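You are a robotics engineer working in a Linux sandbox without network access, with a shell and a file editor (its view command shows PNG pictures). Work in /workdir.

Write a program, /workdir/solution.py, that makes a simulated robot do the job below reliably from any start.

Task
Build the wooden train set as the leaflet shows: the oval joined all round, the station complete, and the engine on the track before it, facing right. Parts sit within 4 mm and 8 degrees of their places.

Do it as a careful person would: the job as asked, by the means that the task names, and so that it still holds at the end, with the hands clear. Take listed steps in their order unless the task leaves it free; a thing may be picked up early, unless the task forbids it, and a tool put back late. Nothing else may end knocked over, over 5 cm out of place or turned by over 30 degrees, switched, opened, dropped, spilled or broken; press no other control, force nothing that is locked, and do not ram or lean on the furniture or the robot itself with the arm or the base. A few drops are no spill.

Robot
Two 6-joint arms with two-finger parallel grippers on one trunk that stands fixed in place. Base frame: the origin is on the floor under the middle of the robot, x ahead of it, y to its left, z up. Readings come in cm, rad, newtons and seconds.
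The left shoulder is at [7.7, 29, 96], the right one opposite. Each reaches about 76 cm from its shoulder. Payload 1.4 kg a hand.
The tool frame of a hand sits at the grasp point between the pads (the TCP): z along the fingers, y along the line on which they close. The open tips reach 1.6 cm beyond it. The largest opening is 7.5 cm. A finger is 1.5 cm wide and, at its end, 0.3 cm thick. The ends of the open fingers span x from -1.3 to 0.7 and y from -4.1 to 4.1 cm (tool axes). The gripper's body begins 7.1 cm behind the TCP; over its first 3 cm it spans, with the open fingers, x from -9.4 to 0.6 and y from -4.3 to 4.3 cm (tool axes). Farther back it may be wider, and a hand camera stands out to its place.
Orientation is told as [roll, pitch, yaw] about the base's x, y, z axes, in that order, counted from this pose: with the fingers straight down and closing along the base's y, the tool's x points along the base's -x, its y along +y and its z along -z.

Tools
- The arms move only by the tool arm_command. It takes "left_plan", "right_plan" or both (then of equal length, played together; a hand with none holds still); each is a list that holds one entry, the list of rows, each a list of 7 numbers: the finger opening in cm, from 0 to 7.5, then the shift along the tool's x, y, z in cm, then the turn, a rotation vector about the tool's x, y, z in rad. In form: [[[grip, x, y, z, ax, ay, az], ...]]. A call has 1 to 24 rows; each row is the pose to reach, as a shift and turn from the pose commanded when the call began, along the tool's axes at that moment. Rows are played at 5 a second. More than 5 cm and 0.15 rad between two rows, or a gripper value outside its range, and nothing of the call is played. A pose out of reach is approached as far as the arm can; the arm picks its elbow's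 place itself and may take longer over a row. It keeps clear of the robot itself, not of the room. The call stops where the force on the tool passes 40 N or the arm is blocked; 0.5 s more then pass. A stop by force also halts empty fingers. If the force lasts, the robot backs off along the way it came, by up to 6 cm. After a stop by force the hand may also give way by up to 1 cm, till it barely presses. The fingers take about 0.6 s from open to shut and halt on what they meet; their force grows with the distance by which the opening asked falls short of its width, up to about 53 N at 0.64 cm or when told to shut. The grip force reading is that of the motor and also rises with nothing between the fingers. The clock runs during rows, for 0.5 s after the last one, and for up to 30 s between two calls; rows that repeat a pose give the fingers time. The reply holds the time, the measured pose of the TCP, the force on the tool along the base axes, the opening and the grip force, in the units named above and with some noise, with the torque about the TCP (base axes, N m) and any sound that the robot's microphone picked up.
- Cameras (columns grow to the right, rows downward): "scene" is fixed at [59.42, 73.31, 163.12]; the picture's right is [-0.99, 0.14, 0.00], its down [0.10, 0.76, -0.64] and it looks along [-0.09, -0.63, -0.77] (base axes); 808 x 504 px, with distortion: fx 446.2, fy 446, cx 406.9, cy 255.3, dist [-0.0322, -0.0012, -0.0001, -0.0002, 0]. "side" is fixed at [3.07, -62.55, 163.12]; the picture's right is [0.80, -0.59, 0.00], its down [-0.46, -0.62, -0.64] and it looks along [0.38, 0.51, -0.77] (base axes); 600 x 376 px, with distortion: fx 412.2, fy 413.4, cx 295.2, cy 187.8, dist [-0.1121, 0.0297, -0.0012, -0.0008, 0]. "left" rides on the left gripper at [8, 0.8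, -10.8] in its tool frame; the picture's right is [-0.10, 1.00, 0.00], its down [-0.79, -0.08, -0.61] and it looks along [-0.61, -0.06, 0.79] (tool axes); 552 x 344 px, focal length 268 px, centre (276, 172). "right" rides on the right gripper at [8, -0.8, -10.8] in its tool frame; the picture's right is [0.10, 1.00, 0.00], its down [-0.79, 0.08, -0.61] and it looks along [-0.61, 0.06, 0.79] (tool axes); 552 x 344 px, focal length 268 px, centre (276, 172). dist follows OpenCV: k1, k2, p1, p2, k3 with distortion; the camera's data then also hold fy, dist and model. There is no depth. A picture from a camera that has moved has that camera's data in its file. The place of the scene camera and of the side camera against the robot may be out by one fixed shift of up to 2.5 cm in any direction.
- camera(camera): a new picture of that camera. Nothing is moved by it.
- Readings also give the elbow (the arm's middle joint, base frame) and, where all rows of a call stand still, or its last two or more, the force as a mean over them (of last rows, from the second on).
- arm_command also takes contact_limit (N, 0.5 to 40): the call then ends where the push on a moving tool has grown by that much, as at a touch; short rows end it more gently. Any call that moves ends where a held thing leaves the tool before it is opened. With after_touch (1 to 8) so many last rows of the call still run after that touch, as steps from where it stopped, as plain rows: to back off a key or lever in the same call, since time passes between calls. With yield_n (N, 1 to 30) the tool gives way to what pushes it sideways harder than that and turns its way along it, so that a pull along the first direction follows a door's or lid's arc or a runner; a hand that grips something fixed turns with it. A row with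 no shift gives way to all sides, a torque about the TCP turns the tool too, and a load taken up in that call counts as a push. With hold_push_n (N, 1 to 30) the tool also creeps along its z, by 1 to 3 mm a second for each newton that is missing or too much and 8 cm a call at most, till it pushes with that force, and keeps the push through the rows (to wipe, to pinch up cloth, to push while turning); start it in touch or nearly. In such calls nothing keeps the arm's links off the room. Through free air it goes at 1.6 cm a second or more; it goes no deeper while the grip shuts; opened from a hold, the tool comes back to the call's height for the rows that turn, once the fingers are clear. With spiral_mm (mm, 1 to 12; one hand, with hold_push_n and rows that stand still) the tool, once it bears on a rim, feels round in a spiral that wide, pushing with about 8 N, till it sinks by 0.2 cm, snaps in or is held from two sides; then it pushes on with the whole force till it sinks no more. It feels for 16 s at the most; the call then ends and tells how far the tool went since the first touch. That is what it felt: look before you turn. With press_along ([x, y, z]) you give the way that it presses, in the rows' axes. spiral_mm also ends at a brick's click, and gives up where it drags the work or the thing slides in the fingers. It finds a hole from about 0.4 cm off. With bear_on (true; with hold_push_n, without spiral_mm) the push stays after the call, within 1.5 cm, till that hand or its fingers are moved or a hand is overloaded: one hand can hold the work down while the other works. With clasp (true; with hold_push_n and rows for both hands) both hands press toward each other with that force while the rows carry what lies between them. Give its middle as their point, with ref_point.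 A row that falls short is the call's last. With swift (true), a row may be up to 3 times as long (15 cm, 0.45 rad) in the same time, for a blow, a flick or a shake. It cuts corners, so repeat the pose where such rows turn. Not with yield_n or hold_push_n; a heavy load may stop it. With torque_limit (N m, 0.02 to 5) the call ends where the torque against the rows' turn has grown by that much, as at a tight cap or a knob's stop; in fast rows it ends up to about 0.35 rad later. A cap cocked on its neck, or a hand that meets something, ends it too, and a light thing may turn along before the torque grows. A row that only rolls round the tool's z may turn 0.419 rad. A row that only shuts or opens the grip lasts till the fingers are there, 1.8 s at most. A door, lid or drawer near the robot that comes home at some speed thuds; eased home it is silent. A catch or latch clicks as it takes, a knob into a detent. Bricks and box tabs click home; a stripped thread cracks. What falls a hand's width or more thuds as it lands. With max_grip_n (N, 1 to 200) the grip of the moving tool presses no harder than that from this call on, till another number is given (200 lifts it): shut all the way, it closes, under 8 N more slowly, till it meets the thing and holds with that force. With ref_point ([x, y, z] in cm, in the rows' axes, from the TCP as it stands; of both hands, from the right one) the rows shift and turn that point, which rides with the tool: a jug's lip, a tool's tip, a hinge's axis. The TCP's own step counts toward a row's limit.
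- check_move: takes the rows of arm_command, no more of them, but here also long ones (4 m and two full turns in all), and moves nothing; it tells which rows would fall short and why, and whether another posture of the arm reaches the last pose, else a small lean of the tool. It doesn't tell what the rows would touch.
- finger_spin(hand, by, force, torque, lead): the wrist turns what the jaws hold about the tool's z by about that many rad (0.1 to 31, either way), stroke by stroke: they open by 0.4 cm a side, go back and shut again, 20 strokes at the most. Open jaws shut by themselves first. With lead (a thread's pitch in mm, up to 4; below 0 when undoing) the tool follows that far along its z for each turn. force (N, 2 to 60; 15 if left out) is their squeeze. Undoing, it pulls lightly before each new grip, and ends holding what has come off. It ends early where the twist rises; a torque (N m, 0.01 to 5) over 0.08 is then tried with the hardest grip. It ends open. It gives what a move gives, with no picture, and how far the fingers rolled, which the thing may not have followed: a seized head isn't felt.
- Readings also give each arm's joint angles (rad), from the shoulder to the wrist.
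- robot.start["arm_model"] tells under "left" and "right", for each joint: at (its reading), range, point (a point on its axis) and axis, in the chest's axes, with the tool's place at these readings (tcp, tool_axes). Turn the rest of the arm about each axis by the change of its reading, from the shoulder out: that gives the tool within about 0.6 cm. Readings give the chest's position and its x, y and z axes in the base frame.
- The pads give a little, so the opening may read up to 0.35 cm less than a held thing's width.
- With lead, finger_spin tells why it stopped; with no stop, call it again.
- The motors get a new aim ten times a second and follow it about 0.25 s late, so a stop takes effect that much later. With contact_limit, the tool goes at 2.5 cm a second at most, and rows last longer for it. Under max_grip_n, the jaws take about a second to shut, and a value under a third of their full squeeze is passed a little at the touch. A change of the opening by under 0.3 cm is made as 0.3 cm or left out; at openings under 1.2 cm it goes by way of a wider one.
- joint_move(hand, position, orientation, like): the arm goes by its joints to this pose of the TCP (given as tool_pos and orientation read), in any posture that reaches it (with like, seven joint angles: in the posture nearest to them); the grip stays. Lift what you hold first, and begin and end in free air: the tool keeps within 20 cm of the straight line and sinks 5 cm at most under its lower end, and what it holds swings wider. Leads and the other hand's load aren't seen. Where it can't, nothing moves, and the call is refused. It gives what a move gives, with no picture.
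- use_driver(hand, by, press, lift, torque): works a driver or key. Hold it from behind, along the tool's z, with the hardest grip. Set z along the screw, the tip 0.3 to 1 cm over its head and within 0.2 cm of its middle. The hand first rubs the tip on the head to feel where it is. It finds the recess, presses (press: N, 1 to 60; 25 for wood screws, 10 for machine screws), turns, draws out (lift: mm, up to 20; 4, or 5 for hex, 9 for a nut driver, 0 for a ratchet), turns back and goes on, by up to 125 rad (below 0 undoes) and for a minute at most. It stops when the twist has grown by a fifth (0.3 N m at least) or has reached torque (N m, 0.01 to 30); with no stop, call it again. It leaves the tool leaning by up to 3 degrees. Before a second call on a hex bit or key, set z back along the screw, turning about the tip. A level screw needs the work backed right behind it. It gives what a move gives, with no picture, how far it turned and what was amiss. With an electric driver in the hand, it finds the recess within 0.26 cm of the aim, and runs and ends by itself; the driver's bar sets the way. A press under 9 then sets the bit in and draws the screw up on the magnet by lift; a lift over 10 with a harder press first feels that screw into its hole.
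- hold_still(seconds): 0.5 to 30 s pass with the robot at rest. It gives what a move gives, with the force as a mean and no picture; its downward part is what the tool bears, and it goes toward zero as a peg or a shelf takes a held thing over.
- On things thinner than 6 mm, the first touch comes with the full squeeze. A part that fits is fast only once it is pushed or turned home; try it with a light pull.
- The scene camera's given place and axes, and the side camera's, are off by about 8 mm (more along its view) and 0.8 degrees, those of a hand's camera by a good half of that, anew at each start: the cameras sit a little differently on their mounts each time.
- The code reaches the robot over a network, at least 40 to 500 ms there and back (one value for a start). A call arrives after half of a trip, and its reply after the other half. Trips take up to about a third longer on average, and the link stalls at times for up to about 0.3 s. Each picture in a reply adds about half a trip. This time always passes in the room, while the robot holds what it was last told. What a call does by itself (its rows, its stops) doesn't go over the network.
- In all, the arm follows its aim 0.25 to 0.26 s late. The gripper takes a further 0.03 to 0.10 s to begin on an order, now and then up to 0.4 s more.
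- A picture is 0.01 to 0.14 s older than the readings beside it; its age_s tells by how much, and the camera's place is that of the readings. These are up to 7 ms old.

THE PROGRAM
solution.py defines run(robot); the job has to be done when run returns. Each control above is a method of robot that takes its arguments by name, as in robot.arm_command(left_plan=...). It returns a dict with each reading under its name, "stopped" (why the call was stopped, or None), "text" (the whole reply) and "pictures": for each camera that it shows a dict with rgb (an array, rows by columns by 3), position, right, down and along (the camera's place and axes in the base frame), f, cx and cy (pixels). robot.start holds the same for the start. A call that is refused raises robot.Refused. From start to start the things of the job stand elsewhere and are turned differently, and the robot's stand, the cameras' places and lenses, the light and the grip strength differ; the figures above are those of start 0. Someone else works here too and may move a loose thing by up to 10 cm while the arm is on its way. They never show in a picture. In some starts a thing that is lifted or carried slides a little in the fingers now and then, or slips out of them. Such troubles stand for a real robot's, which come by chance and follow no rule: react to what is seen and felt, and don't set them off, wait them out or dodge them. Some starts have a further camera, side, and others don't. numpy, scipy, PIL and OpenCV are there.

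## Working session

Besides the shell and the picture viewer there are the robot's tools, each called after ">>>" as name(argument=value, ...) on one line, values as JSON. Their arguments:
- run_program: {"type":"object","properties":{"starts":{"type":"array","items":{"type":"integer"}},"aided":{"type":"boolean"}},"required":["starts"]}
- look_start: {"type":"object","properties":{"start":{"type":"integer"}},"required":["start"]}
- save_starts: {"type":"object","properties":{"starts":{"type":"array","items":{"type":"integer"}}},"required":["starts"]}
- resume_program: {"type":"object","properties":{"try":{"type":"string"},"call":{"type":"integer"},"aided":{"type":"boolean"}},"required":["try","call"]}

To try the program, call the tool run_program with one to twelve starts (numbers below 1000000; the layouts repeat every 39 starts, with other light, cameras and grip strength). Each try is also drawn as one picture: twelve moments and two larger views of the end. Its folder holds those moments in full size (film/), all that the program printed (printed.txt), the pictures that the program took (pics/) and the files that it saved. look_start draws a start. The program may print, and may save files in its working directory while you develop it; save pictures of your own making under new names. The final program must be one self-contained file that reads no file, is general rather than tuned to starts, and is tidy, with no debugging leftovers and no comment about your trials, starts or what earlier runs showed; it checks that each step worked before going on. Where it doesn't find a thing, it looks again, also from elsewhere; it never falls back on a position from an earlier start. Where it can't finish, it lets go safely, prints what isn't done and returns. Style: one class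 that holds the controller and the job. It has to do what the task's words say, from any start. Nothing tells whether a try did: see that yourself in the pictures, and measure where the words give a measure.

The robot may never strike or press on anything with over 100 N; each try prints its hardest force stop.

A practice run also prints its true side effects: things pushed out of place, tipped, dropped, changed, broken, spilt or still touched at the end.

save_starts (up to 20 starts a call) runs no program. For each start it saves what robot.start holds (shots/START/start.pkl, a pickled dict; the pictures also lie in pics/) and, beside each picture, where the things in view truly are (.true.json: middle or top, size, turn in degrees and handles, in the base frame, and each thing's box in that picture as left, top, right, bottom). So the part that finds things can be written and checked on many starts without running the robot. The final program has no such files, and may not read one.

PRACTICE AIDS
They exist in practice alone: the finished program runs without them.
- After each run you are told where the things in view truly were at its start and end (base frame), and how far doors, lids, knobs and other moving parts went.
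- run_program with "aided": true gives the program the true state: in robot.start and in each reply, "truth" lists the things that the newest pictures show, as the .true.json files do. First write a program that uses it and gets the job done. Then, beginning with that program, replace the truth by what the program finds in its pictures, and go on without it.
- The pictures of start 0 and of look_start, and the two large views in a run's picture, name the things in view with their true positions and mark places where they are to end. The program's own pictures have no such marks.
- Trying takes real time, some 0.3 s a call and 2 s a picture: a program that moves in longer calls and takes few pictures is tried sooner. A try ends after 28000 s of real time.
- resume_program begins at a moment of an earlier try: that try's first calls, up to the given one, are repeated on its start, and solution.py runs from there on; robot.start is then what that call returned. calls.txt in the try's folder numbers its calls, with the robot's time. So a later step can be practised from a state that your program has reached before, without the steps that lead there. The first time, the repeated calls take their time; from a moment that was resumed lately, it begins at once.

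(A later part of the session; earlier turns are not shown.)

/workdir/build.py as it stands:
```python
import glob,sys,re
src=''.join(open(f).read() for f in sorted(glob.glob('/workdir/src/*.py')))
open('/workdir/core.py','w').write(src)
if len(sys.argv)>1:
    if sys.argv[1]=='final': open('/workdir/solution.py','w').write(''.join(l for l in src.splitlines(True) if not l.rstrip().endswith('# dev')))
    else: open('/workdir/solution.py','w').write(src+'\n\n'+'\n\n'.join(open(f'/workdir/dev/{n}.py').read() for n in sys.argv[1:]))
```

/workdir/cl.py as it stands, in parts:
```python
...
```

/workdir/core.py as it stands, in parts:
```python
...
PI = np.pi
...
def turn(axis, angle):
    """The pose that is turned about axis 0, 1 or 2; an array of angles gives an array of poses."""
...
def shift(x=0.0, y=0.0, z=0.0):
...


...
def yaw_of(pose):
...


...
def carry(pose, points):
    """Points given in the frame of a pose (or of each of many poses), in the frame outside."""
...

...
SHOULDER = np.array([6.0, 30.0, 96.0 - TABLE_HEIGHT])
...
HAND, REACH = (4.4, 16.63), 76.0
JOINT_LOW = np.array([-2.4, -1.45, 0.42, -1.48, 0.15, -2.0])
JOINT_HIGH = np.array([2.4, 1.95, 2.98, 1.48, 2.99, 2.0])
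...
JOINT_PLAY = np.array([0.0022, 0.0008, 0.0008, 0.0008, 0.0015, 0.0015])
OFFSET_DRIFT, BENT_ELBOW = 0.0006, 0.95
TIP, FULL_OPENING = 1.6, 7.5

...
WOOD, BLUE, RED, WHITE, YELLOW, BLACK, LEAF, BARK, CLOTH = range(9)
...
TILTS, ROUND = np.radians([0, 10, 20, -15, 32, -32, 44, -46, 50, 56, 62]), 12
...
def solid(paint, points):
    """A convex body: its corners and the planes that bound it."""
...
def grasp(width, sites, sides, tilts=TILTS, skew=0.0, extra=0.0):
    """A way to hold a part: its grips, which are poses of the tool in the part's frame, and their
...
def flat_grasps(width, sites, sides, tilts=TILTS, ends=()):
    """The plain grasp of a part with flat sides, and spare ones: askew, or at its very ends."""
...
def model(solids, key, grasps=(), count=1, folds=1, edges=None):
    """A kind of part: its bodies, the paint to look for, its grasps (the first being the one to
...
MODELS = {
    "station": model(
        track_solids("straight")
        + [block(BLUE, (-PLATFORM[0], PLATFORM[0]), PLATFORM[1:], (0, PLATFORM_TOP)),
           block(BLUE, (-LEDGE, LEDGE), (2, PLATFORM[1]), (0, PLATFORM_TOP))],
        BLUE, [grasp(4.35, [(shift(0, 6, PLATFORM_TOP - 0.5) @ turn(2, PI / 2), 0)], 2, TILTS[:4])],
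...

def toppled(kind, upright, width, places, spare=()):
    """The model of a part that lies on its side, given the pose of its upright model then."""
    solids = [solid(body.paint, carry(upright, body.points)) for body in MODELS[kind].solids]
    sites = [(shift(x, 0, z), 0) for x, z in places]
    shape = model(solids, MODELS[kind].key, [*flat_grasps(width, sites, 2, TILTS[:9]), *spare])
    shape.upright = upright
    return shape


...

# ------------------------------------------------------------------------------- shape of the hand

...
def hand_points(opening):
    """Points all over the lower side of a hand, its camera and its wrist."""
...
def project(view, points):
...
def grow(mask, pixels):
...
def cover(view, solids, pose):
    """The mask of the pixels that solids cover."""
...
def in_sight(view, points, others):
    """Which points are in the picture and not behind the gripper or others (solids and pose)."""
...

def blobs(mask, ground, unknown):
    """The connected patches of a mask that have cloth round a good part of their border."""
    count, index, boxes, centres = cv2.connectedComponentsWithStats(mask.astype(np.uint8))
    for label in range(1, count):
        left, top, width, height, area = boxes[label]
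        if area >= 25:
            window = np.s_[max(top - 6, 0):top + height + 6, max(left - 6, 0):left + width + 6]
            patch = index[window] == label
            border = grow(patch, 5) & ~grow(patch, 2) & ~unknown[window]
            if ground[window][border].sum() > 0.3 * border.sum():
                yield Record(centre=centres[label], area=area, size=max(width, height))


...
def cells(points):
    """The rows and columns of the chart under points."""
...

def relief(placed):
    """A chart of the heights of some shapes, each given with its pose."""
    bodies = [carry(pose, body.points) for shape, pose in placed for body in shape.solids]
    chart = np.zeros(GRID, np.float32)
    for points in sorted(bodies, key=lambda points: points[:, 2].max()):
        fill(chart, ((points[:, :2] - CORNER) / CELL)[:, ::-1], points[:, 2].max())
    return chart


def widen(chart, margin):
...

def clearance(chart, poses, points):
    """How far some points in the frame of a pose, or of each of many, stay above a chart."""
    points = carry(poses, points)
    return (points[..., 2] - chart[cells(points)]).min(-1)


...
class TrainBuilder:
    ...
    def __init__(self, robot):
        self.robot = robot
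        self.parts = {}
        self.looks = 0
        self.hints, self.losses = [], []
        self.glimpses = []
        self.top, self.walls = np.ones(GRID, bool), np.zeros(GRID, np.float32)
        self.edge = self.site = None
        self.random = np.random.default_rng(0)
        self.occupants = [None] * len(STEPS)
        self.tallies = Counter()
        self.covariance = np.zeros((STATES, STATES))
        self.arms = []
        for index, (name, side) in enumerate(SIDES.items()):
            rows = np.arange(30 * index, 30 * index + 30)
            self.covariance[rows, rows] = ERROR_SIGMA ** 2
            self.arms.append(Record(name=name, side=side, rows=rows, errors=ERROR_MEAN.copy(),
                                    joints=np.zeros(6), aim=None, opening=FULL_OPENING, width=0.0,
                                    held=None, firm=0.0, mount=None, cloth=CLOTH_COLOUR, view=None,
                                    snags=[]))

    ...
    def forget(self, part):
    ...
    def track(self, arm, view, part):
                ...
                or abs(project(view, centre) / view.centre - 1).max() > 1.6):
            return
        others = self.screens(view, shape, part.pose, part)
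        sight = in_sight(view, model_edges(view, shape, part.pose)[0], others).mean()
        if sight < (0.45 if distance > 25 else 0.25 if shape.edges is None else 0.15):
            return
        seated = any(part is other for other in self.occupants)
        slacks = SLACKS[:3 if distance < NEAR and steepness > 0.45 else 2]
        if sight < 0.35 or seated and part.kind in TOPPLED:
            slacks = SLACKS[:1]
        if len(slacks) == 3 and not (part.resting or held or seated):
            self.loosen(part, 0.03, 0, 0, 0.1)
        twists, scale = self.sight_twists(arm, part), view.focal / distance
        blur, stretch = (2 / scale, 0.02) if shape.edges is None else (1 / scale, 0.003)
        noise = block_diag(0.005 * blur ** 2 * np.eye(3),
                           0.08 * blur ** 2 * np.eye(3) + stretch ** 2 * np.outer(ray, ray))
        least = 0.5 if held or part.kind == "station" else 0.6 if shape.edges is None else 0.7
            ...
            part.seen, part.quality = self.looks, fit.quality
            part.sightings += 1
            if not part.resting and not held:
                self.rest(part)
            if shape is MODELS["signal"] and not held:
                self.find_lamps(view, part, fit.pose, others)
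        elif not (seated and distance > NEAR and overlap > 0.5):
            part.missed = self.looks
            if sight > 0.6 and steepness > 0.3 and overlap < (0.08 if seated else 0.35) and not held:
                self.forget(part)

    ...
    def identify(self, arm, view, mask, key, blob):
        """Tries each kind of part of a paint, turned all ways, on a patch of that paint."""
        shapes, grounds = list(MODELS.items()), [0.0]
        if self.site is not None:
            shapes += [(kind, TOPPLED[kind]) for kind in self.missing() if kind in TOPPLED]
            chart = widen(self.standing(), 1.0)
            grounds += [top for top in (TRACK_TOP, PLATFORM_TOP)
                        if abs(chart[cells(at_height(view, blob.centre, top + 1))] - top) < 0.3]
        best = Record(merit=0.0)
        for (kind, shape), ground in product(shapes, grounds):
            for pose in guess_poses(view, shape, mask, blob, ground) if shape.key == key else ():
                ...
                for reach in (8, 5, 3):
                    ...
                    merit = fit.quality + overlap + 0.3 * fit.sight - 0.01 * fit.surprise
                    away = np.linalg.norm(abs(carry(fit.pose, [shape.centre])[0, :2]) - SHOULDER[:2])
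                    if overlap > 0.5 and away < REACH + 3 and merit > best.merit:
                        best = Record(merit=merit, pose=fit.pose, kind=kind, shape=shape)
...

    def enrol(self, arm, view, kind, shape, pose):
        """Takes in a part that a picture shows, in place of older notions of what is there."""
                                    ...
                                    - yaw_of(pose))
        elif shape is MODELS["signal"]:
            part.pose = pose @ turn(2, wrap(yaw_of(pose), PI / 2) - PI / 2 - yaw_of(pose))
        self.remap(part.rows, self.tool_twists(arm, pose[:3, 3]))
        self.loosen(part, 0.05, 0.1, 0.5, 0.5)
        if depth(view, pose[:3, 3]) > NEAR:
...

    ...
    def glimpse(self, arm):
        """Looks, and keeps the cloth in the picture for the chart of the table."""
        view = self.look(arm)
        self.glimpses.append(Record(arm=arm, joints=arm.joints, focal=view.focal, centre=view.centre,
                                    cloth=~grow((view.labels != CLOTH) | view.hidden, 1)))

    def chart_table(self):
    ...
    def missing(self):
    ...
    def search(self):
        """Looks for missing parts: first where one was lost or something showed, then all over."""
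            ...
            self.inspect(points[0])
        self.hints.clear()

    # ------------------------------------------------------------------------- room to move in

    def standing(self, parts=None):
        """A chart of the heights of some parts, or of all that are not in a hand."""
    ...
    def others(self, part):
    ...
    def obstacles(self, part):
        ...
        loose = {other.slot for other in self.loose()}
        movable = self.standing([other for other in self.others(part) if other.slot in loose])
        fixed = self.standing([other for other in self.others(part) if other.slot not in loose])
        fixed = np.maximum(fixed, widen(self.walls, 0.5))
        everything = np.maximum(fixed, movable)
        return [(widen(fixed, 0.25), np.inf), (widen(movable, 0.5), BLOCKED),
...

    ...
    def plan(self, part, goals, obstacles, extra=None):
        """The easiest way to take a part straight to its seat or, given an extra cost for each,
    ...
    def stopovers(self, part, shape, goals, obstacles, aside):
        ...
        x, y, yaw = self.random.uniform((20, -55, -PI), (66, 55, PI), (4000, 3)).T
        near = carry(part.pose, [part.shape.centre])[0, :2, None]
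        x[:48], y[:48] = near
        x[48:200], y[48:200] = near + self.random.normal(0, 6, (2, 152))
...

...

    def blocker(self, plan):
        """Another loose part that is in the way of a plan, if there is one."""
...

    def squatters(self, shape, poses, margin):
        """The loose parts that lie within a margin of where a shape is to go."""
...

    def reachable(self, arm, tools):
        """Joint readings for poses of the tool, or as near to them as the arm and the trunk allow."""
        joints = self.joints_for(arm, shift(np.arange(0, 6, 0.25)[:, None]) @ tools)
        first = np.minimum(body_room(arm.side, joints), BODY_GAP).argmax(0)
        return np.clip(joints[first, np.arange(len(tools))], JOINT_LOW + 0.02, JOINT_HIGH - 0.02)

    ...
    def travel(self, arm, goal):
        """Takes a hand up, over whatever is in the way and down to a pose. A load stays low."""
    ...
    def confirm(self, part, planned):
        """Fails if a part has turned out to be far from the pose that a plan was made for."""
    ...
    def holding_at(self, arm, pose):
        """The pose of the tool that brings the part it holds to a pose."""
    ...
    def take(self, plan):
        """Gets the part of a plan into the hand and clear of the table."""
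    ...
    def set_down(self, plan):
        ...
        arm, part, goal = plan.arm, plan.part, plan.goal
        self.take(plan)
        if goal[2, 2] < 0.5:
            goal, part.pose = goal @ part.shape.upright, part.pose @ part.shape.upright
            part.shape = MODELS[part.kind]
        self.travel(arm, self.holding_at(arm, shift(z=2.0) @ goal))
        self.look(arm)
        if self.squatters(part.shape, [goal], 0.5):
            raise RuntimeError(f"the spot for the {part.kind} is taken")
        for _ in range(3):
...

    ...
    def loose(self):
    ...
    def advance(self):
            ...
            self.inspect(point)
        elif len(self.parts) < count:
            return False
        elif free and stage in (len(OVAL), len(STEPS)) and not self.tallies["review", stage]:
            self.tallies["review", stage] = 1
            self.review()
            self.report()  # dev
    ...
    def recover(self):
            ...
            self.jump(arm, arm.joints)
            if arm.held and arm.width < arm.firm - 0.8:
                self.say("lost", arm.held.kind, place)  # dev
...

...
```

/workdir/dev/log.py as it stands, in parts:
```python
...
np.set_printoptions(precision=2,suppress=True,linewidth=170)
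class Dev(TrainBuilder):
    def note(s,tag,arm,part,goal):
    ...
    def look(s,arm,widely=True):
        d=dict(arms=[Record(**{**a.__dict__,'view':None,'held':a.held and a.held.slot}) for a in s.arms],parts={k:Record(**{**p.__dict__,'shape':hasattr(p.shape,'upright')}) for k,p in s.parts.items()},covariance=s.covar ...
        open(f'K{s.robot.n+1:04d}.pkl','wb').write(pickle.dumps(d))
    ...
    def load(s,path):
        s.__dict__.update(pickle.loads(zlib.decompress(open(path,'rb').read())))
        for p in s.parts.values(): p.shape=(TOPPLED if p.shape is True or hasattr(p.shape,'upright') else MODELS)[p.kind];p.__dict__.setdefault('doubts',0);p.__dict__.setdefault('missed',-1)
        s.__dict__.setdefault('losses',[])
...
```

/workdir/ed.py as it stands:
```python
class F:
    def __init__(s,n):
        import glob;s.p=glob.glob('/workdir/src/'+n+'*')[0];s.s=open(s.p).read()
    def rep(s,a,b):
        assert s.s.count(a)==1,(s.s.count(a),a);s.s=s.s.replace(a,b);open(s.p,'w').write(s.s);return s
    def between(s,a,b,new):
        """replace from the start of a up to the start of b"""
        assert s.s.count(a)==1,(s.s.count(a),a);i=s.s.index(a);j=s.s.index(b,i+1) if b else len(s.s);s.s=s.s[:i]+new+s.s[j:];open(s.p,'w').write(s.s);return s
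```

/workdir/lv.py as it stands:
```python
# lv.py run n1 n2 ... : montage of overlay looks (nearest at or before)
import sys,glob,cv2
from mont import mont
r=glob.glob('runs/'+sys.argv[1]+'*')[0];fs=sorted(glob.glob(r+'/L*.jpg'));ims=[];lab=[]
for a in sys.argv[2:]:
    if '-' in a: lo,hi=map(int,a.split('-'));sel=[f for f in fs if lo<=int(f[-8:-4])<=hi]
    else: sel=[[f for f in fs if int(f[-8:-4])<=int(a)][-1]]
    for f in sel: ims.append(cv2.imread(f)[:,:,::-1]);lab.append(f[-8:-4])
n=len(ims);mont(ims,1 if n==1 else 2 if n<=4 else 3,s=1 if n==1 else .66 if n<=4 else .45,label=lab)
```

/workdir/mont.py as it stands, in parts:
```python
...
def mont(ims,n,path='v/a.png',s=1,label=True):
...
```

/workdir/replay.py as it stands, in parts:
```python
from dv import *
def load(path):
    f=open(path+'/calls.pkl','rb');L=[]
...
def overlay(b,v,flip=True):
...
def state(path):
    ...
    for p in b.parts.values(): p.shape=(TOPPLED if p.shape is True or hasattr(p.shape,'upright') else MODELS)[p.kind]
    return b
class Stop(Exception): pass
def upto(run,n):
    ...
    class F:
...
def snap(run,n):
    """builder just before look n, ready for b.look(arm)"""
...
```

View /workdir/v/a.png

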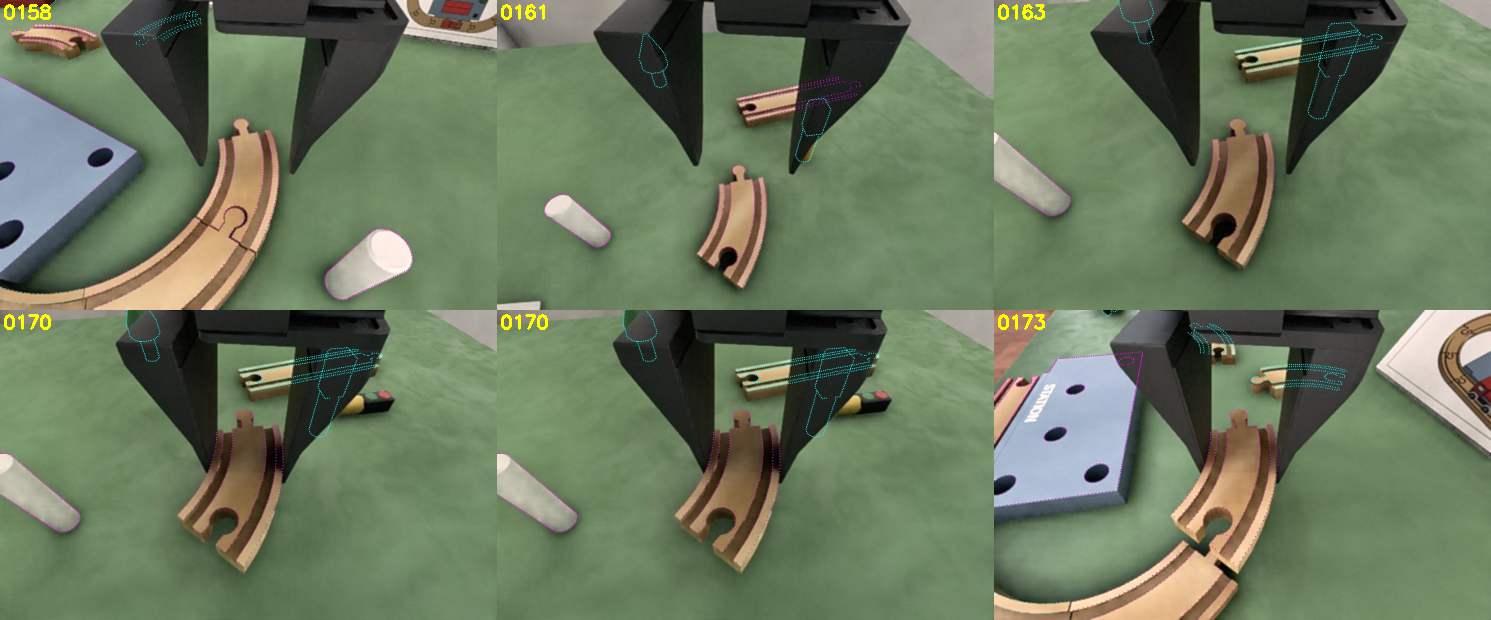

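```bash
cd /workdir && cp -r src src_v5 && grep -h -B2 -A3 'close on the station' runs/03[256]*/log.txt | cut -c1-110 | head -50; grep -h 'grip station' runs/03[256]*/log.txt | cut -c1-100
```

```text
[93 t=136] step 0 station [34.54 20.06] 0.38 True 0.0
  [103] grip station l d=[-0.3 -0.1 -4.9] rot=[-0.1  0.1 -0. ] q=0.99 w=5.77
Setback: the fingers did not close on the station as they should
[107 t=150] step 0 station [34.57 20.07] 1.42 True 0.0
  [116] grip station l d=[ 0.2 -0.4 -2.1] rot=[-0.  -0.1  0. ] q=0.90 w=5.74
  [119] lifted station l d=[ 0.1 -0.2 -2.1] rot=[ 0.1 -0.1  0.2] q=0.88 w=4.27
--
[30 t=48] step 0 station [42.91 12.45] 1.22 False 0.0
  [39] grip station l d=[ 0.9  0.4 -4.2] rot=[ 0.1 -0.3 -0.1] q=1.00 w=5.75
Setback: the fingers did not close on the station as they should
[43 t=63] step 0 station [42.93 12.39] 2.34 False 0.0
  [49] grip station l d=[-0.6  0.  -1. ] rot=[ 0.1  0.2 -0. ] q=1.00 w=5.73
  [52] lifted station l d=[-0.4  0.  -0.2] rot=[0.  0.1 0.1] q=1.00 w=4.28
  [38] grip station l d=[ 0.7 -0.8 -0.1] rot=[ 0.1 -0.2 -0. ] q=0.99 w=5.77
  [83] grip station l d=[ 0.9 -0.9 -0.7] rot=[-0.1 -0.2 -0.1] q=1.00 w=5.72
  [63] grip station l d=[ 1.5  0.3 -0.3] rot=[-0.2 -0.2  0.2] q=0.99 w=5.73
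  [83] grip station l d=[ 0.5 -0.  -0.9] rot=[ 0.1 -0.2 -0. ] q=0.98 w=5.69
  [43] grip station r d=[-0.7 -0.1 -5.7] rot=[0.  0.2 0.1] q=0.99 w=5.76
  [56] grip station l d=[ 0.2 -0.9 -0.3] rot=[-0.1  0.  -0. ] q=1.00 w=5.78
  [42] grip station l d=[ 0.7 -0.6  0.2] rot=[-0.1 -0.3 -0. ] q=0.99 w=5.71
  [69] grip station l d=[ 0.2 -0.4 -0.2] rot=[ 0.   0.1 -0. ] q=1.00 w=5.75
  [87] grip station l d=[ 0.2 -0.2 -0.3] rot=[-0.  -0.   0.1] q=0.98 w=5.71
  [43] grip station r d=[-0.1  0.3 -0.8] rot=[-0.1  0.1 -0.1] q=0.99 w=5.75
  [51] grip station r d=[ 0.   0.9 -1.2] rot=[0.1 0.2 0.2] q=0.98 w=5.76
  [36] grip station l d=[ 0.3  0.2 -0.6] rot=[ 0.1 -0.2 -0.1] q=1.00 w=5.72
  [52] grip station l d=[-0.3 -0.  -0.7] rot=[-0.1 -0.1 -0.1] q=0.95 w=5.72
  [61] grip station l d=[ 0.4  0.4 -1.2] rot=[-0.1 -0.1 -0.1] q=0.99 w=5.8
  [57] grip station l d=[ 1.2 -0.3  0.3] rot=[-0.2 -0.2  0.1] q=1.00 w=5.78
  [55] grip station l d=[ 0.6  0.1 -0.5] rot=[ 0.1  0.  -0.1] q=0.98 w=5.71
  [45] grip station l d=[ 0.   0.4 -1.8] rot=[ 0.1 -0.1 -0. ] q=0.99 w=5.76
  [61] grip station r d=[ 0.6 -0.2 -0.5] rot=[ 0. -0. -0.] q=0.99 w=5.8
  [60] grip station r d=[ 0.1 -0.6  0.7] rot=[-0.2  0.1  0. ] q=1.00 w=5.76
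  [103] grip station l d=[-0.3 -0.1 -4.9] rot=[-0.1  0.1 -0. ] q=0.99 w=5.77
  [116] grip station l d=[ 0.2 -0.4 -2.1] rot=[-0.  -0.1  0. ] q=0.90 w=5.74
  [39] grip station l d=[ 0.9  0.4 -4.2] rot=[ 0.1 -0.3 -0.1] q=1.00 w=5.75
  [49] grip station l d=[-0.6  0.  -1. ] rot=[ 0.1  0.2 -0. ] q=1.00 w=5.73
  [66] grip station r d=[ 1.   0.1 -0.4] rot=[ 0.1  0.2 -0. ] q=0.93 w=5.76
  [132] grip station r d=[-0.1  0.7 -0.3] rot=[ 0.2 -0.1 -0.1] q=0.96 w=5.76
  [70] grip station l d=[ 1.2 -0.3 -0.1] rot=[ 0.   0.1 -0.1] q=0.97 w=5.77
```

```bash
cd /workdir && cat > p2.py <<'E'
from ed import F
F('20').rep("OFFSET_DRIFT, BENT_ELBOW = 0.0006, 0.95\n","OFFSET_DRIFT = 0.0006\n# With a straighter elbow the arm gets soft, and at last its friction reads as a hard push.\nBENT_ELBOW, STIFF_ELBOW = 0.95, 0.65\n")
F('30').between('def toppled(','# ------------------------------------------------------------------------------- shape of the hand','''def toppled(kind, upright, grasps):
    """The model of a part that lies on its side, given the pose of its upright model then."""
    solids = [solid(body.paint, carry(upright, body.points)) for body in MODELS[kind].solids]
    shape = model(solids, MODELS[kind].key, grasps)
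    shape.upright = upright
    return shape


def toppled_dowel(kind, height, lean, width, places, spare=()):
    sites = [(shift(x, 0, z), 0) for x, z in places]
    return toppled(kind, shift(z=height) @ turn(1, PI / 2 + lean),
                   [*flat_grasps(width, sites, 2, TILTS[:9]), *spare])


def toppled_engine(side):
    """The engine on one of its sides, to be taken by its chimney."""
    site = shift(4.95, 2.3 * side, 0.6)
    return toppled("engine", shift(z=1.5) @ turn(1, PI / 2) @ turn(2, side * PI / 2),
                   [grasp(1.0, [(site @ turn(2, PI), 0)], 1, TILTS[[4, 6, 8, 9, 10]]),
                    grasp(1.0, [(site, 0)], 1, TILTS[[0, 3, 5]])])


BY_THE_TRUNK = grasp(1.5, [(shift(1.0, 0, 1.0) @ turn(2, PI), 2.0)], 1, TILTS[[0, 1, 3, 5]])
TOPPLED = {
    "engine": [toppled_engine(-1), toppled_engine(1)],
    "signal": [toppled_dowel("signal", 0.75, 0, 1.5, ((2.6, 0.2), (5.0, 0.2)))],
    "post": [toppled_dowel("post", 0.75, 0, 1.5, ((2.6, 0.2), (4.4, 0.2)))],
    "tree": [toppled_dowel("tree", 1.75, 0.064, 3.15, ((2.9, 0.6),), [BY_THE_TRUNK])],
}


''')
F('40').rep('''

def relief(placed):''','''
def relief(placed):''').rep('''def clearance(chart, poses, points):''','''def with_headroom(chart):
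    """A chart in which what is tall enough to be knocked over counts as a little taller."""
    return chart + np.float32(0.8) * (chart > 4)


def clearance(chart, poses, points):''').rep('''def blobs(mask, ground, unknown):''','''def bare_share(view, shape, pose):
    """How much of the place that a part should cover shows cloth, track or platform instead."""
    labels = view.labels[cover(view, shape.solids, pose) & ~view.hidden]
    return np.isin(labels, list({CLOTH, WOOD, BLUE} - {shape.key})).sum() / (len(labels) + 1)


def blobs(mask, ground, unknown):''')
c=F('50')
c.rep('''        if sight < 0.35 or seated and part.kind in TOPPLED:''','''        if seated and part.kind == "post" and self.occupants[-1]:
            return
        if sight < 0.35 or seated and part.kind in ("signal", "tree", "post"):''')
c.rep('''            if sight > 0.6 and steepness > 0.3 and overlap < (0.08 if seated else 0.35) and not held:
                self.forget(part)''','''            if (sight > 0.6 and steepness > 0.3 and overlap < (0.08 if seated else 0.35)
                    and not held and bare_share(view, shape, part.pose) > 0.35):
                self.forget(part)''')
c.rep('''[(kind, TOPPLED[kind]) for kind in self.missing() if kind in TOPPLED]''','''[(kind, shape) for kind in self.missing() for shape in TOPPLED.get(kind, ())]''')
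c.rep('''                    away = np.linalg.norm(abs(carry(fit.pose, [shape.centre])[0, :2]) - SHOULDER[:2])
                    if overlap > 0.5 and away < REACH + 3 and merit > best.merit:''','''                    centre = carry(fit.pose, [shape.centre])[0]
                    if overlap > 0.5 and merit > best.merit and self.at_hand(centre):''')
c.rep('''    def enrol(self, arm, view, kind, shape, pose):''','''    def at_hand(self, point):
        """Whether a point is over the table and within reach."""
        away = np.linalg.norm(abs(point[:2]) - SHOULDER[:2])
        return away < REACH + 3 and grow(self.top, 8)[cells(point)]

    def enrol(self, arm, view, kind, shape, pose):''')
c.rep("self.hints, self.losses = [], []","self.hints, self.losses, self.unfound = [], [], []")
w=F('60')
w.rep("        self.hints.clear()\n","        self.hints.clear()\n        self.unfound = self.missing()\n")
w.rep('''        movable = self.standing([other for other in self.others(part) if other.slot in loose])
''','''        movable = with_headroom(
            self.standing([other for other in self.others(part) if other.slot in loose]))
''').rep("everything = np.maximum(fixed, movable)","everything = np.maximum(with_headroom(fixed), movable)")
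w.between("    def blocker(self, plan):","    def squatters(",'''    def blocker(self, plan, margin=0.5):
        """Another loose part that is in the way of a plan, if there is one."""
        part, way, swung = plan.part, plan.way, plan.part.pose @ plan.swing
        points = [carry(plan.goal @ plan.grip, hand_points(way.width + 1.4))]
        if not plan.arm.held:
            points.append(carry(swung @ plan.grip, hand_points(way.opening)))
            if way.skew:
                points.append(carry(swung, part.shape.sole) + [0, 0, 0.1])
        for other in self.loose():
            chart = widen(with_headroom(self.standing([other])), margin)
            if other is not part and clearance(chart, np.eye(4), np.vstack(points)) < 0:
                return other
        return None

    def check_room(self, plan):
        """Fails if a part has turned up in the way of a plan."""
        blocker = self.blocker(plan, 0.0)
        if blocker:
            raise RuntimeError(f"the {blocker.kind} is in the way of the {plan.part.kind}")

''')
w.rep('''        """Joint readings for poses of the tool, or as near to them as the arm and the trunk allow."""
''','''        """Joint readings for poses of the tool, or as near to them as the arm and the trunk allow.
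        High over the table the arm is not stretched full."""
''').rep('''        return np.clip(joints[first, np.arange(len(tools))], JOINT_LOW + 0.02, JOINT_HIGH - 0.02)''','''        joints = joints[first, np.arange(len(tools))]
        lack = (STIFF_ELBOW - joints[:, 2]).clip(0) * np.interp(tools[:, 2, 3], (5.5, 7.5), (0, 1))
        joints += np.outer(lack, (0, -0.5, 1, -0.5, 0, 0))
        return joints.clip(JOINT_LOW + 0.02, JOINT_HIGH - 0.02)''')
w.rep('''        self.look(arm)
        self.confirm(part, planned)
''','''        self.look(arm)
        self.confirm(part, planned)
        self.check_room(plan)
''')
w.rep('''        self.take(plan)
        if goal[2, 2] < 0.5:
            goal, part.pose = goal @ part.shape.upright, part.pose @ part.shape.upright
            part.shape = MODELS[part.kind]
        self.travel(arm, self.holding_at(arm, shift(z=2.0) @ goal))
        self.look(arm)
''','''        self.take(plan)
        if goal[2, 2] < 0.5:
            goal, part.pose = goal @ part.shape.upright, part.pose @ part.shape.upright
            part.shape = MODELS[part.kind]
        self.travel(arm, self.holding_at(arm, shift(z=2.0) @ goal))
        self.look(arm)
        self.check_room(plan)
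''')
w.rep('''        self.look(arm)
        if self.occupants[step.index] or''','''        self.look(arm)
        self.check_room(plan)
        if self.occupants[step.index] or''')
w.rep('''        elif len(self.parts) < count:
            return False
''','''        elif len(self.parts) < count:
            return False
        elif free and set(self.missing()) - set(self.unfound):
            self.search()
''')
w.rep("arm.width < arm.firm - 0.8:","arm.width < max(arm.firm - 0.8, 0.5):")
w.rep('''        near = carry(part.pose, [part.shape.centre])[0, :2, None]
''','''        if shape is MODELS["signal"]:
            yaw = yaw / 5 - PI / 2
        near = carry(part.pose, [part.shape.centre])[0, :2, None]
''')
E
python3 p2.py && cat > p3.py <<'E'
import re
for f in ('replay.py','dev/log.py'):
    s=open(f).read()
    s=s.replace("(TOPPLED if p.shape is True or hasattr(p.shape,'upright') else MODELS)[p.kind]","reshape(p)")
    s=s.replace("'shape':hasattr(p.shape,'upright')","'shape':[x is p.shape for x in [MODELS[p.kind]]+TOPPLED.get(p.kind,[])].index(True)")
    d='''def reshape(p):
    S=[MODELS[p.kind]]+TOPPLED.get(p.kind,[])
    return S[int(p.shape)] if isinstance(p.shape,int) else min(S,key=lambda x:abs(x.centre-p.shape.centre).sum())
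'''
    if f=='replay.py': s=s.replace('def load(path):',d+'def load(path):',1).replace("    return b\nclass Stop","    b.__dict__.setdefault('unfound',[])\n    return b\nclass Stop")
    else: s=s.replace('class Dev(',d+'class Dev(',1)
    open(f,'w').write(s)
E
python3 p3.py; python3 build.py rec log main; cat > t42.py <<'E'
# detection on old looks: t42 RUN lo hi kind
from replay import *
r=glob.glob('runs/'+sys.argv[1]+'*')[0];kind=sys.argv[4];np.set_printoptions(precision=1,suppress=True)
S=state([f for f in sorted(glob.glob(r+'/S*.pkl')) if int(f[-8:-4])<=int(sys.argv[2])][-1])
ims=[];lab=[]
for f in sorted(glob.glob(r+'/K*.pkl')):
    n=int(f[-8:-4])
    if not int(sys.argv[2])<=n<=int(sys.argv[3]): continue
    b,arm,pic=snap(sys.argv[1],n);b.top=S.top;v=b.look(arm)
    got=[(p.pose[:3,3],np.degrees(yaw_of(p.pose)).round(),hasattr(p.shape,'upright'),round(p.quality,2),p.seen==b.looks) for p in b.parts.values() if p.kind==kind]
    at=np.array(list(map(float,sys.argv[5].split(','))));vis=in_sight(v,at[None],[])[0]
    if vis or got: print(n,'vis',vis,'dist',np.linalg.norm(at-v.pose[:3,3]).round(),got)
    if vis:
        x,y=np.rint(project(v,at)).astype(int);im=np.pad(overlay(b,v)[::-1,::-1],((60,60),(60,60),(0,0)));ims.append(im[y:y+120,x:x+120][::-1,::-1]);lab.append(str(n))
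from mont import mont
if ims: mont(ims[:18],6,s=2,label=lab[:18])
E
python3 t42.py 036_start26 372 500 engine 52.2,39.4,1.5
```

```text
379 vis True dist 27.0 [(array([48.9, 38.6, -0. ]), np.float64(23.0), True, np.float64(0.79), True)]
381 vis True dist 28.0 []
385 vis True dist 22.0 [(array([48.8, 38.9,  0. ]), np.float64(22.0), True, np.float64(0.86), True)]
391 vis True dist 33.0 [(array([48.9, 38.6, -0. ]), np.float64(22.0), True, np.float64(0.86), True)]
419 vis True dist 26.0 [(array([48.9, 38.7, -0. ]), np.float64(23.0), True, np.float64(0.88), True)]
440 vis True dist 31.0 []
443 vis True dist 25.0 [(array([48.9, 38.7, -0. ]), np.float64(22.0), True, np.float64(0.92), True)]
447 vis False dist 26.0 [(array([48.8, 38.7, -0. ]), np.float64(23.0), True, np.float64(0.79), True)]
449 vis True dist 24.0 [(array([48.9, 38.6, -0. ]), np.float64(22.0), True, np.float64(0.9), True)]
456 vis True dist 64.0 []
461 vis True dist 36.0 [(array([49. , 38.6, -0. ]), np.float64(22.0), True, np.float64(0.93), True)]
463 vis True dist 40.0 [(array([48.8, 38.7, -0. ]), np.float64(22.0), True, np.float64(0.91), True)]
477 vis True dist 25.0 [(array([48.9, 38.6, -0. ]), np.float64(22.0), True, np.float64(0.9), True)]
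479 vis True dist 30.0 [(array([48.9, 38.6, -0. ]), np.float64(22.0), True, np.float64(0.85), True)]
495 vis True dist 23.0 []
497 vis True dist 26.0 [(array([48.9, 38.6, -0. ]), np.float64(22.0), True, np.float64(0.9), True)]
500 vis True dist 27.0 [(array([49. , 38.6, -0. ]), np.float64(22.0), True, np.float64(0.89), True)]
```

View /workdir/v/a.png

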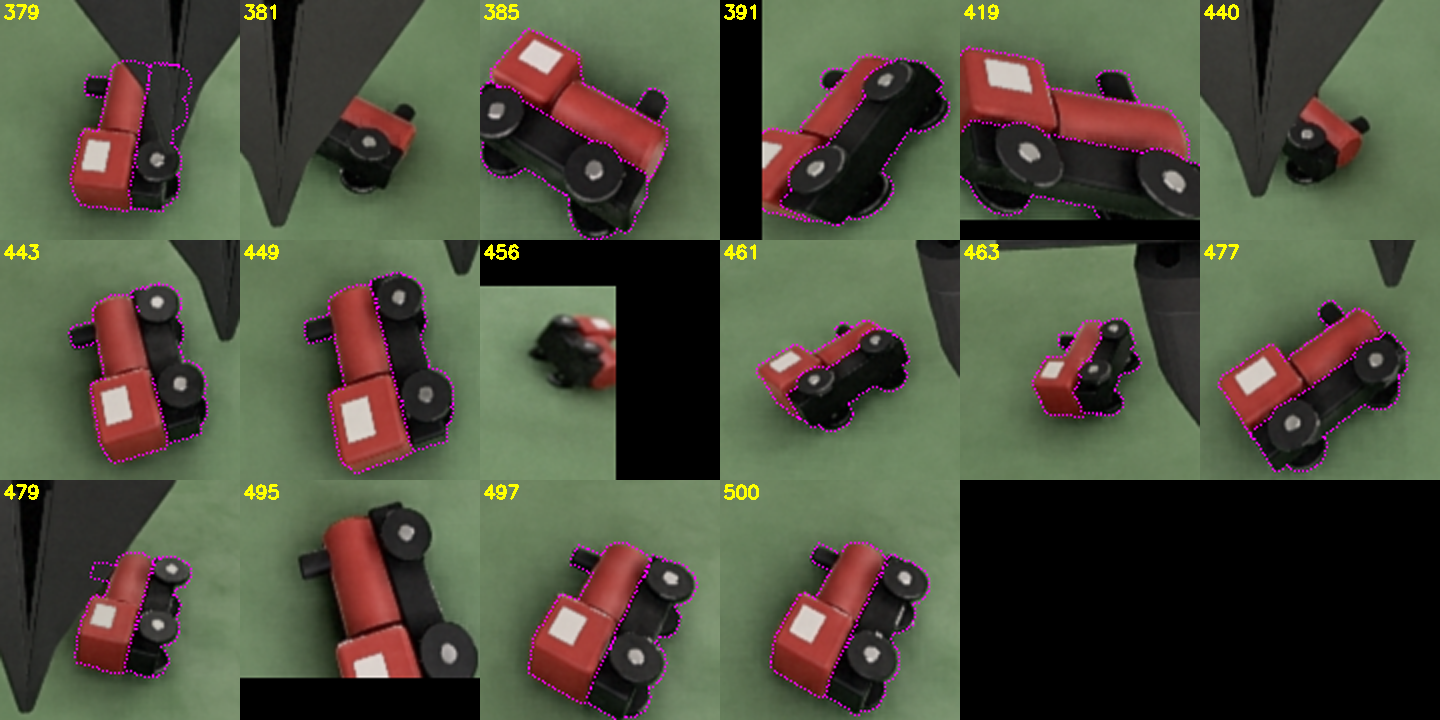

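```bash
cd /workdir && echo /workdir/runs/036_start26/S0374.pkl > resume.txt
```

```text
(no output)
```

>>> resume_program(try="036_start26", call=374)

```text
start 26: the program ran to its end; ended at 978 s after 280 calls; force stops 0; side effects: none; picture: runs/037_start26/film.png
truly, at the start (base frame, cm): toy station middle [48.6, -1.2, 74.9], turned 9.0 degrees; curved track middle [58.9, -17.5, 74.6], turned 46.0 degrees; curved track middle [43.5, -31.4, 74.6], turned 71.0 degrees; curved track middle [38.4, -16.4, 74.6], turned 35.0 degrees; curved track middle [32.8, -28.9, 74.6], turned -96.0 degrees; straight track middle [40.9, -42.5, 74.6], turned -4.0 degrees; curved track middle [66.1, 23.9, 74.6], turned 86.0 degrees; curved track middle [51.5, 21.1, 74.6], turned -99.0 degrees; curved track middle [43.0, 27.1, 74.6], turned 94.0 degrees; curved track middle [34.7, 27.6, 74.6], turned -102.0 degrees; toy engine middle [45.2, 44.6, 76.6], turned -137.0 degrees; roof post middle [33.1, -50.9, 77.0], turned 103.0 degrees; roof post middle [67.4, -40.5, 77.0], turned -104.0 degrees; toy signal middle [51.9, -44.4, 77.5], turned -95.0 degrees; toy tree middle [66.3, 2.7, 77.3], turned 1.0 degrees; toy tree middle [65.4, -51.4, 77.3], turned 90.0 degrees
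truly, at the end (base frame, cm): toy station middle [34.9, -6.3, 74.9], turned -90.0 degrees; curved track middle [49.2, -16.9, 74.6], turned 68.0 degrees; curved track middle [36.7, -22.7, 74.6], turned -23.0 degrees; curved track middle [44.2, -22.5, 74.6], turned 23.0 degrees; curved track middle [31.2, -17.7, 74.6], turned -68.0 degrees; straight track middle [50.2, -5.4, 74.6], turned 90.0 degrees; curved track middle [30.9, 4.3, 74.6], turned -113.0 degrees; curved track middle [36.0, 9.8, 74.6], turned -158.0 degrees; curved track middle [43.5, 10.1, 74.6], turned 157.0 degrees; curved track middle [49.1, 5.0, 74.6], turned 112.0 degrees; toy engine middle [30.0, -6.2, 77.6], turned -90.0 degrees; roof post middle [36.0, -3.4, 77.5], turned 174.0 degrees; roof post middle [36.0, -9.4, 77.5], turned 53.0 degrees; toy signal middle [34.0, -13.8, 78.0], turned -90.0 degrees; toy tree middle [40.0, -13.8, 77.8], turned -99.0 degrees; toy tree middle [40.0, 1.1, 77.8], turned 168.0 degrees
1 retries;  [654 t=978] END sta 0.0/0.0/0, cur 0.8/0.0/0, cur 0.9/-0.1/0, cur 1.0/-0.1/0, cur 0.3/0.0/1, str 0.7/-0.0/0, cur 0.6/0.1/0, cur 0.5/0.2/0, cur 1.1/0.1/0, cur 0.9/0.1/0, eng 1.0/0.2/0, sig 1.2/-0.0/0, tre 0.9/-0.1/0, tre 0.6/-0.1/0, pos 1.1/-0.0/0, pos 0.7/0.0/0, roo 1.1/0.2/1
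```

```bash
cd /workdir; grep -v 'search \[' runs/037_start26/log.txt | head -40 | cut -c1-130
```

```text
[379 t=560] doubt 10 [51.24 39.63  1.5 ]
[381 t=566] aside engine [48.8  38.63] inf
[381 t=566] drag engine 0.46 (array([-3.5 , -6.06,  0.  ]), np.True_)
[394 t=594] doubt 10 [47.2  35.83  1.5 ]
[396 t=600] aside engine [44.54 35.71] 7.65
  [403] grip engine l d=[ 0.8  0.6 -1.1] rot=[ 0.1 -0.2 -0.1] q=0.90 w=2.4
  [406] lifted engine l d=[-0.9  0.4  0.2] rot=[ 0.3  1.9 -0.4] q=0.90 w=0.84
  [409] down engine l d=[-1.4 -0.4 -2. ] rot=[-0.1  0.1 -0.1] q=0.82 w=0.84
[412 t=620] aside engine [31.43 33.21] 4.31
Setback: the fingers do not get round the engine
[424 t=640] aside engine [31.44 33.21] 6.21
  [432] grip engine r d=[0.3 0.8 1.4] rot=[ 0.1 -0.   0.1] q=0.70 w=2.4
  [435] lifted engine r d=[-0.3  1.8  2.6] rot=[ 1.1  0.1 -0.2] q=0.79 w=0.84
  [439] down engine r d=[ 0.3 -0.2 -0.9] rot=[-0.2 -0.1 -0.2] q=0.86 w=0.84
[442 t=665] step 10 engine [ 40.52 -42.84] 0.48 True 0.0
  [450] grip engine r d=[ 0.2  0.1 -0. ] rot=[-0.  -0.1 -0. ] q=0.83 w=4.25
  [453] lifted engine r d=[ 0.7 -0.5  0.4] rot=[-0.4 -0.4 -0. ] q=0.84 w=2.71
  [457] hover engine r d=[-0.5 -0.   7.9] rot=[-0.2  0.1  0.1] q=0.68 w=2.71
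  [459] peck engine r d=[0.  0.3 0.4] rot=[-0. -0.  0.] q=0.69 w=2.71
  [461] peck engine r d=[-0.4 -0.4  0.7] rot=[-0.2 -0.1  0.1] q=0.72 w=2.71
  [464] after engine r d=[-0.3 -0.  -0. ] rot=[-0.3 -0.5  0.1] q=0.71 w=3.82
[464 t=696] step 11 signal [ 51.52 -44.19] 0.58 True 0.0
  [471] grip signal r d=[1.5 0.3 0.1] rot=[ 0.1 -0.2 -0. ] q=0.80 w=2.9
  [474] lifted signal r d=[ 0.4  0.2 -0.5] rot=[-0.9 -0.4 -0.2] q=0.88 w=1.42
  [478] hover signal r d=[-0.5 -0.2 17.2] rot=[-0.2 -0.  -0.1] q=0.91 w=1.42
  [480] peck signal r d=[-0.3 -0.5  6.1] rot=[-0.   0.  -0.2] q=0.88 w=1.39
  [482] peck signal r d=[-0.3 -0.6 -0.5] rot=[-0.   0.1 -0.2] q=0.87 w=1.39
  [485] after signal r d=[-0.1 -0.1 -0. ] rot=[-0.1 -0.1  0.7] q=0.92 w=2.5
[485 t=724] step 12 tree [ 65.08 -51.16] 3.07 False 0.0
  [492] grip tree r d=[ 0.1 -0.6 -1.3] rot=[-0.  -0.1 -0.2] q=0.99 w=4.51
  [495] lifted tree r d=[-0.1  0.1 -1.6] rot=[-0.1 -0.6 -0.1] q=0.70 w=3.02
  [498] down tree r d=[ 0.2  0.5 -1.4] rot=[0.2 0.1 0.1] q=0.77 w=3.02
[501 t=747] step 12 tree [ 53.51 -40.67] 0.53 True 0.0
  [507] grip tree r d=[ 0.4  0.2 -0.4] rot=[-0.1 -0.1  0.1] q=0.64 w=4.51
  [510] lifted tree r d=[0.1 0.  1. ] rot=[ 0.2 -0.3  0.5] q=0.96 w=3.02
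  [514] hover tree r d=[-0.5  0.5 20.1] rot=[ 0.2 -0.1  0. ] q=0.75 w=3.02
  [516] peck tree r d=[-1.  -0.4  6.9] rot=[ 0.2 -0.1  0. ] q=0.84 w=3.02
  [518] peck tree r d=[-0.9 -0.4  0.3] rot=[ 0.1  0.2 -0. ] q=0.89 w=3.02
  [521] after tree r d=[-0.   0.3  0. ] rot=[ 0.4 -0.5 -0. ] q=0.72 w=4.13
[521 t=777] step 13 tree [65.7   2.97] 4.03 False 0.0
```

```bash
cd /workdir && python3 cl.py 037_start26 412 424 | cut -c1-160; python3 lv.py 037_start26 406 412 414 416 429 435
```

```text
412 cam left
413 arm_c l 14 [  1.94  13.7   -3.51 -15.84  -0.02   0.07  -1.38] pos [25.02, 40.97, 94.88] F [-2.0, -1.4, -1.2] q [-0.44 -0.04  1.99  1.19  1.57 -0.44]  
414 arm_c r 20 [  2.4  -17.36  55.08   8.23  -0.57  -0.58  -1.39] pos [42.06, 13.62, 86.77] F [-5.6, -4.7, -1.2] q [ 0.78  0.85  1.18  0.53  1.1  -0.54]  
415 arm_c r 5 [ 2.4  -5.71 12.1  10.94 -0.22 -0.13 -0.25] pos [30.74, 26.9, 83.36] F [5.4, 7.8, -0.4] q [ 1.05  1.06  1.    0.36  1.   -0.55]  
416 cam right
417 arm_c r 2 [ 2.4   3.12 -0.24  2.81  0.   -0.02 -0.01] pos [30.99, 27.01, 79.07] F [1.4, 3.3, 0.4] q [ 1.04  1.12  1.06  0.22  1.   -0.55]  
418 cam right
419 arm_c r 1 [ 2.4   0.24 -0.18  0.22  0.   -0.    0.  ] pos [31.05, 26.91, 78.41] F [-2.0, -2.8, 1.0] q [ 1.04  1.14  1.05  0.22  1.   -0.55]  
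420 arm_c r 1 [ 2.4  -0.13  0.09  0.02 -0.   -0.   -0.  ] pos [31.02, 27.0, 78.55] F [-0.5, -1.4, 0.1] q [ 1.04  1.14  1.05  0.22  1.   -0.55]  
421 arm_c r 1 [ 2.4   0.06 -0.02  0.01  0.    0.    0.  ] pos [31.01, 27.0, 78.54] F [-2.0, -1.0, 0.3] q [ 1.04  1.14  1.05  0.22  1.   -0.55]  
422 arm_c r 3 [ 2.4  -5.98  0.29 -4.56  0.   -0.   -0.01] pos [30.77, 26.81, 85.24] F [-0.8, -0.5, -1.5] q [ 1.04  1.02  1.    0.38  1.   -0.56]  
423 joint r   pos [30.7, 26.8, 85.12] F [0.5, -0.3, 0.0] q [ 1.05  1.02  1.    0.39  1.   -0.56]  
424 cam right
```

View /workdir/v/a.png

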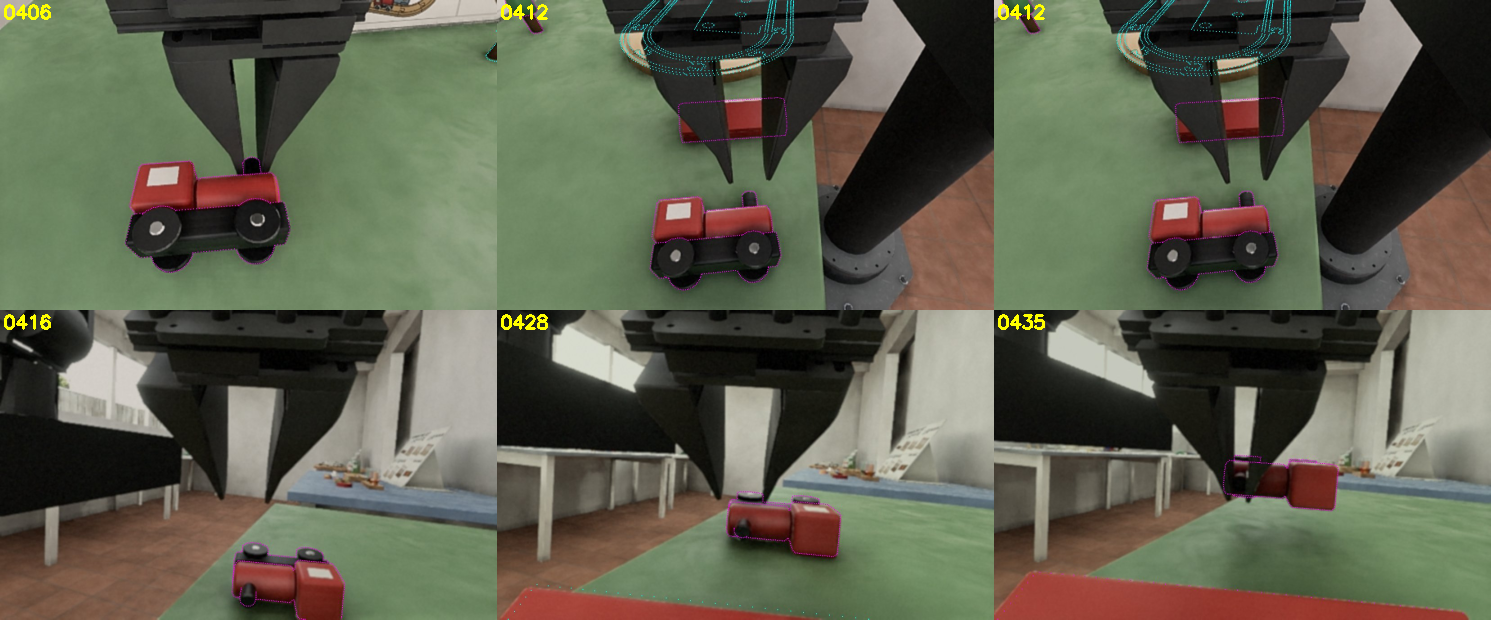

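```bash
cd /workdir && cat > p2.py <<'E'
from ed import F
F('30').rep('''    """The engine on one of its sides, to be taken by its chimney."""
    site = shift(4.95, 2.3 * side, 0.6)
''','''    """The engine on one of its sides. It is stood up by its chimney, or just moved by its cab."""
    chimney, cab = shift(4.95, 2.3 * side, 0.6), shift(2.35, -2.1 * side, 1.7) @ turn(2, PI / 2)
''').rep('''[grasp(1.0, [(site @ turn(2, PI), 0)], 1, TILTS[[4, 6, 8, 9, 10]]),
                    grasp(1.0, [(site, 0)], 1, TILTS[[0, 3, 5]])])''','''[grasp(1.0, [(chimney @ turn(2, PI), 0)], 1, TILTS[[4, 6, 8, 9, 10]]),
                    grasp(1.0, [(chimney, 0)], 1, TILTS[[0, 3, 5]]), grasp(4.7, [(cab, 1)], 2)])''')
E
python3 p2.py; python3 build.py rec log main; rm -rf runs/00* runs/01*
```

```text
(no output)
```

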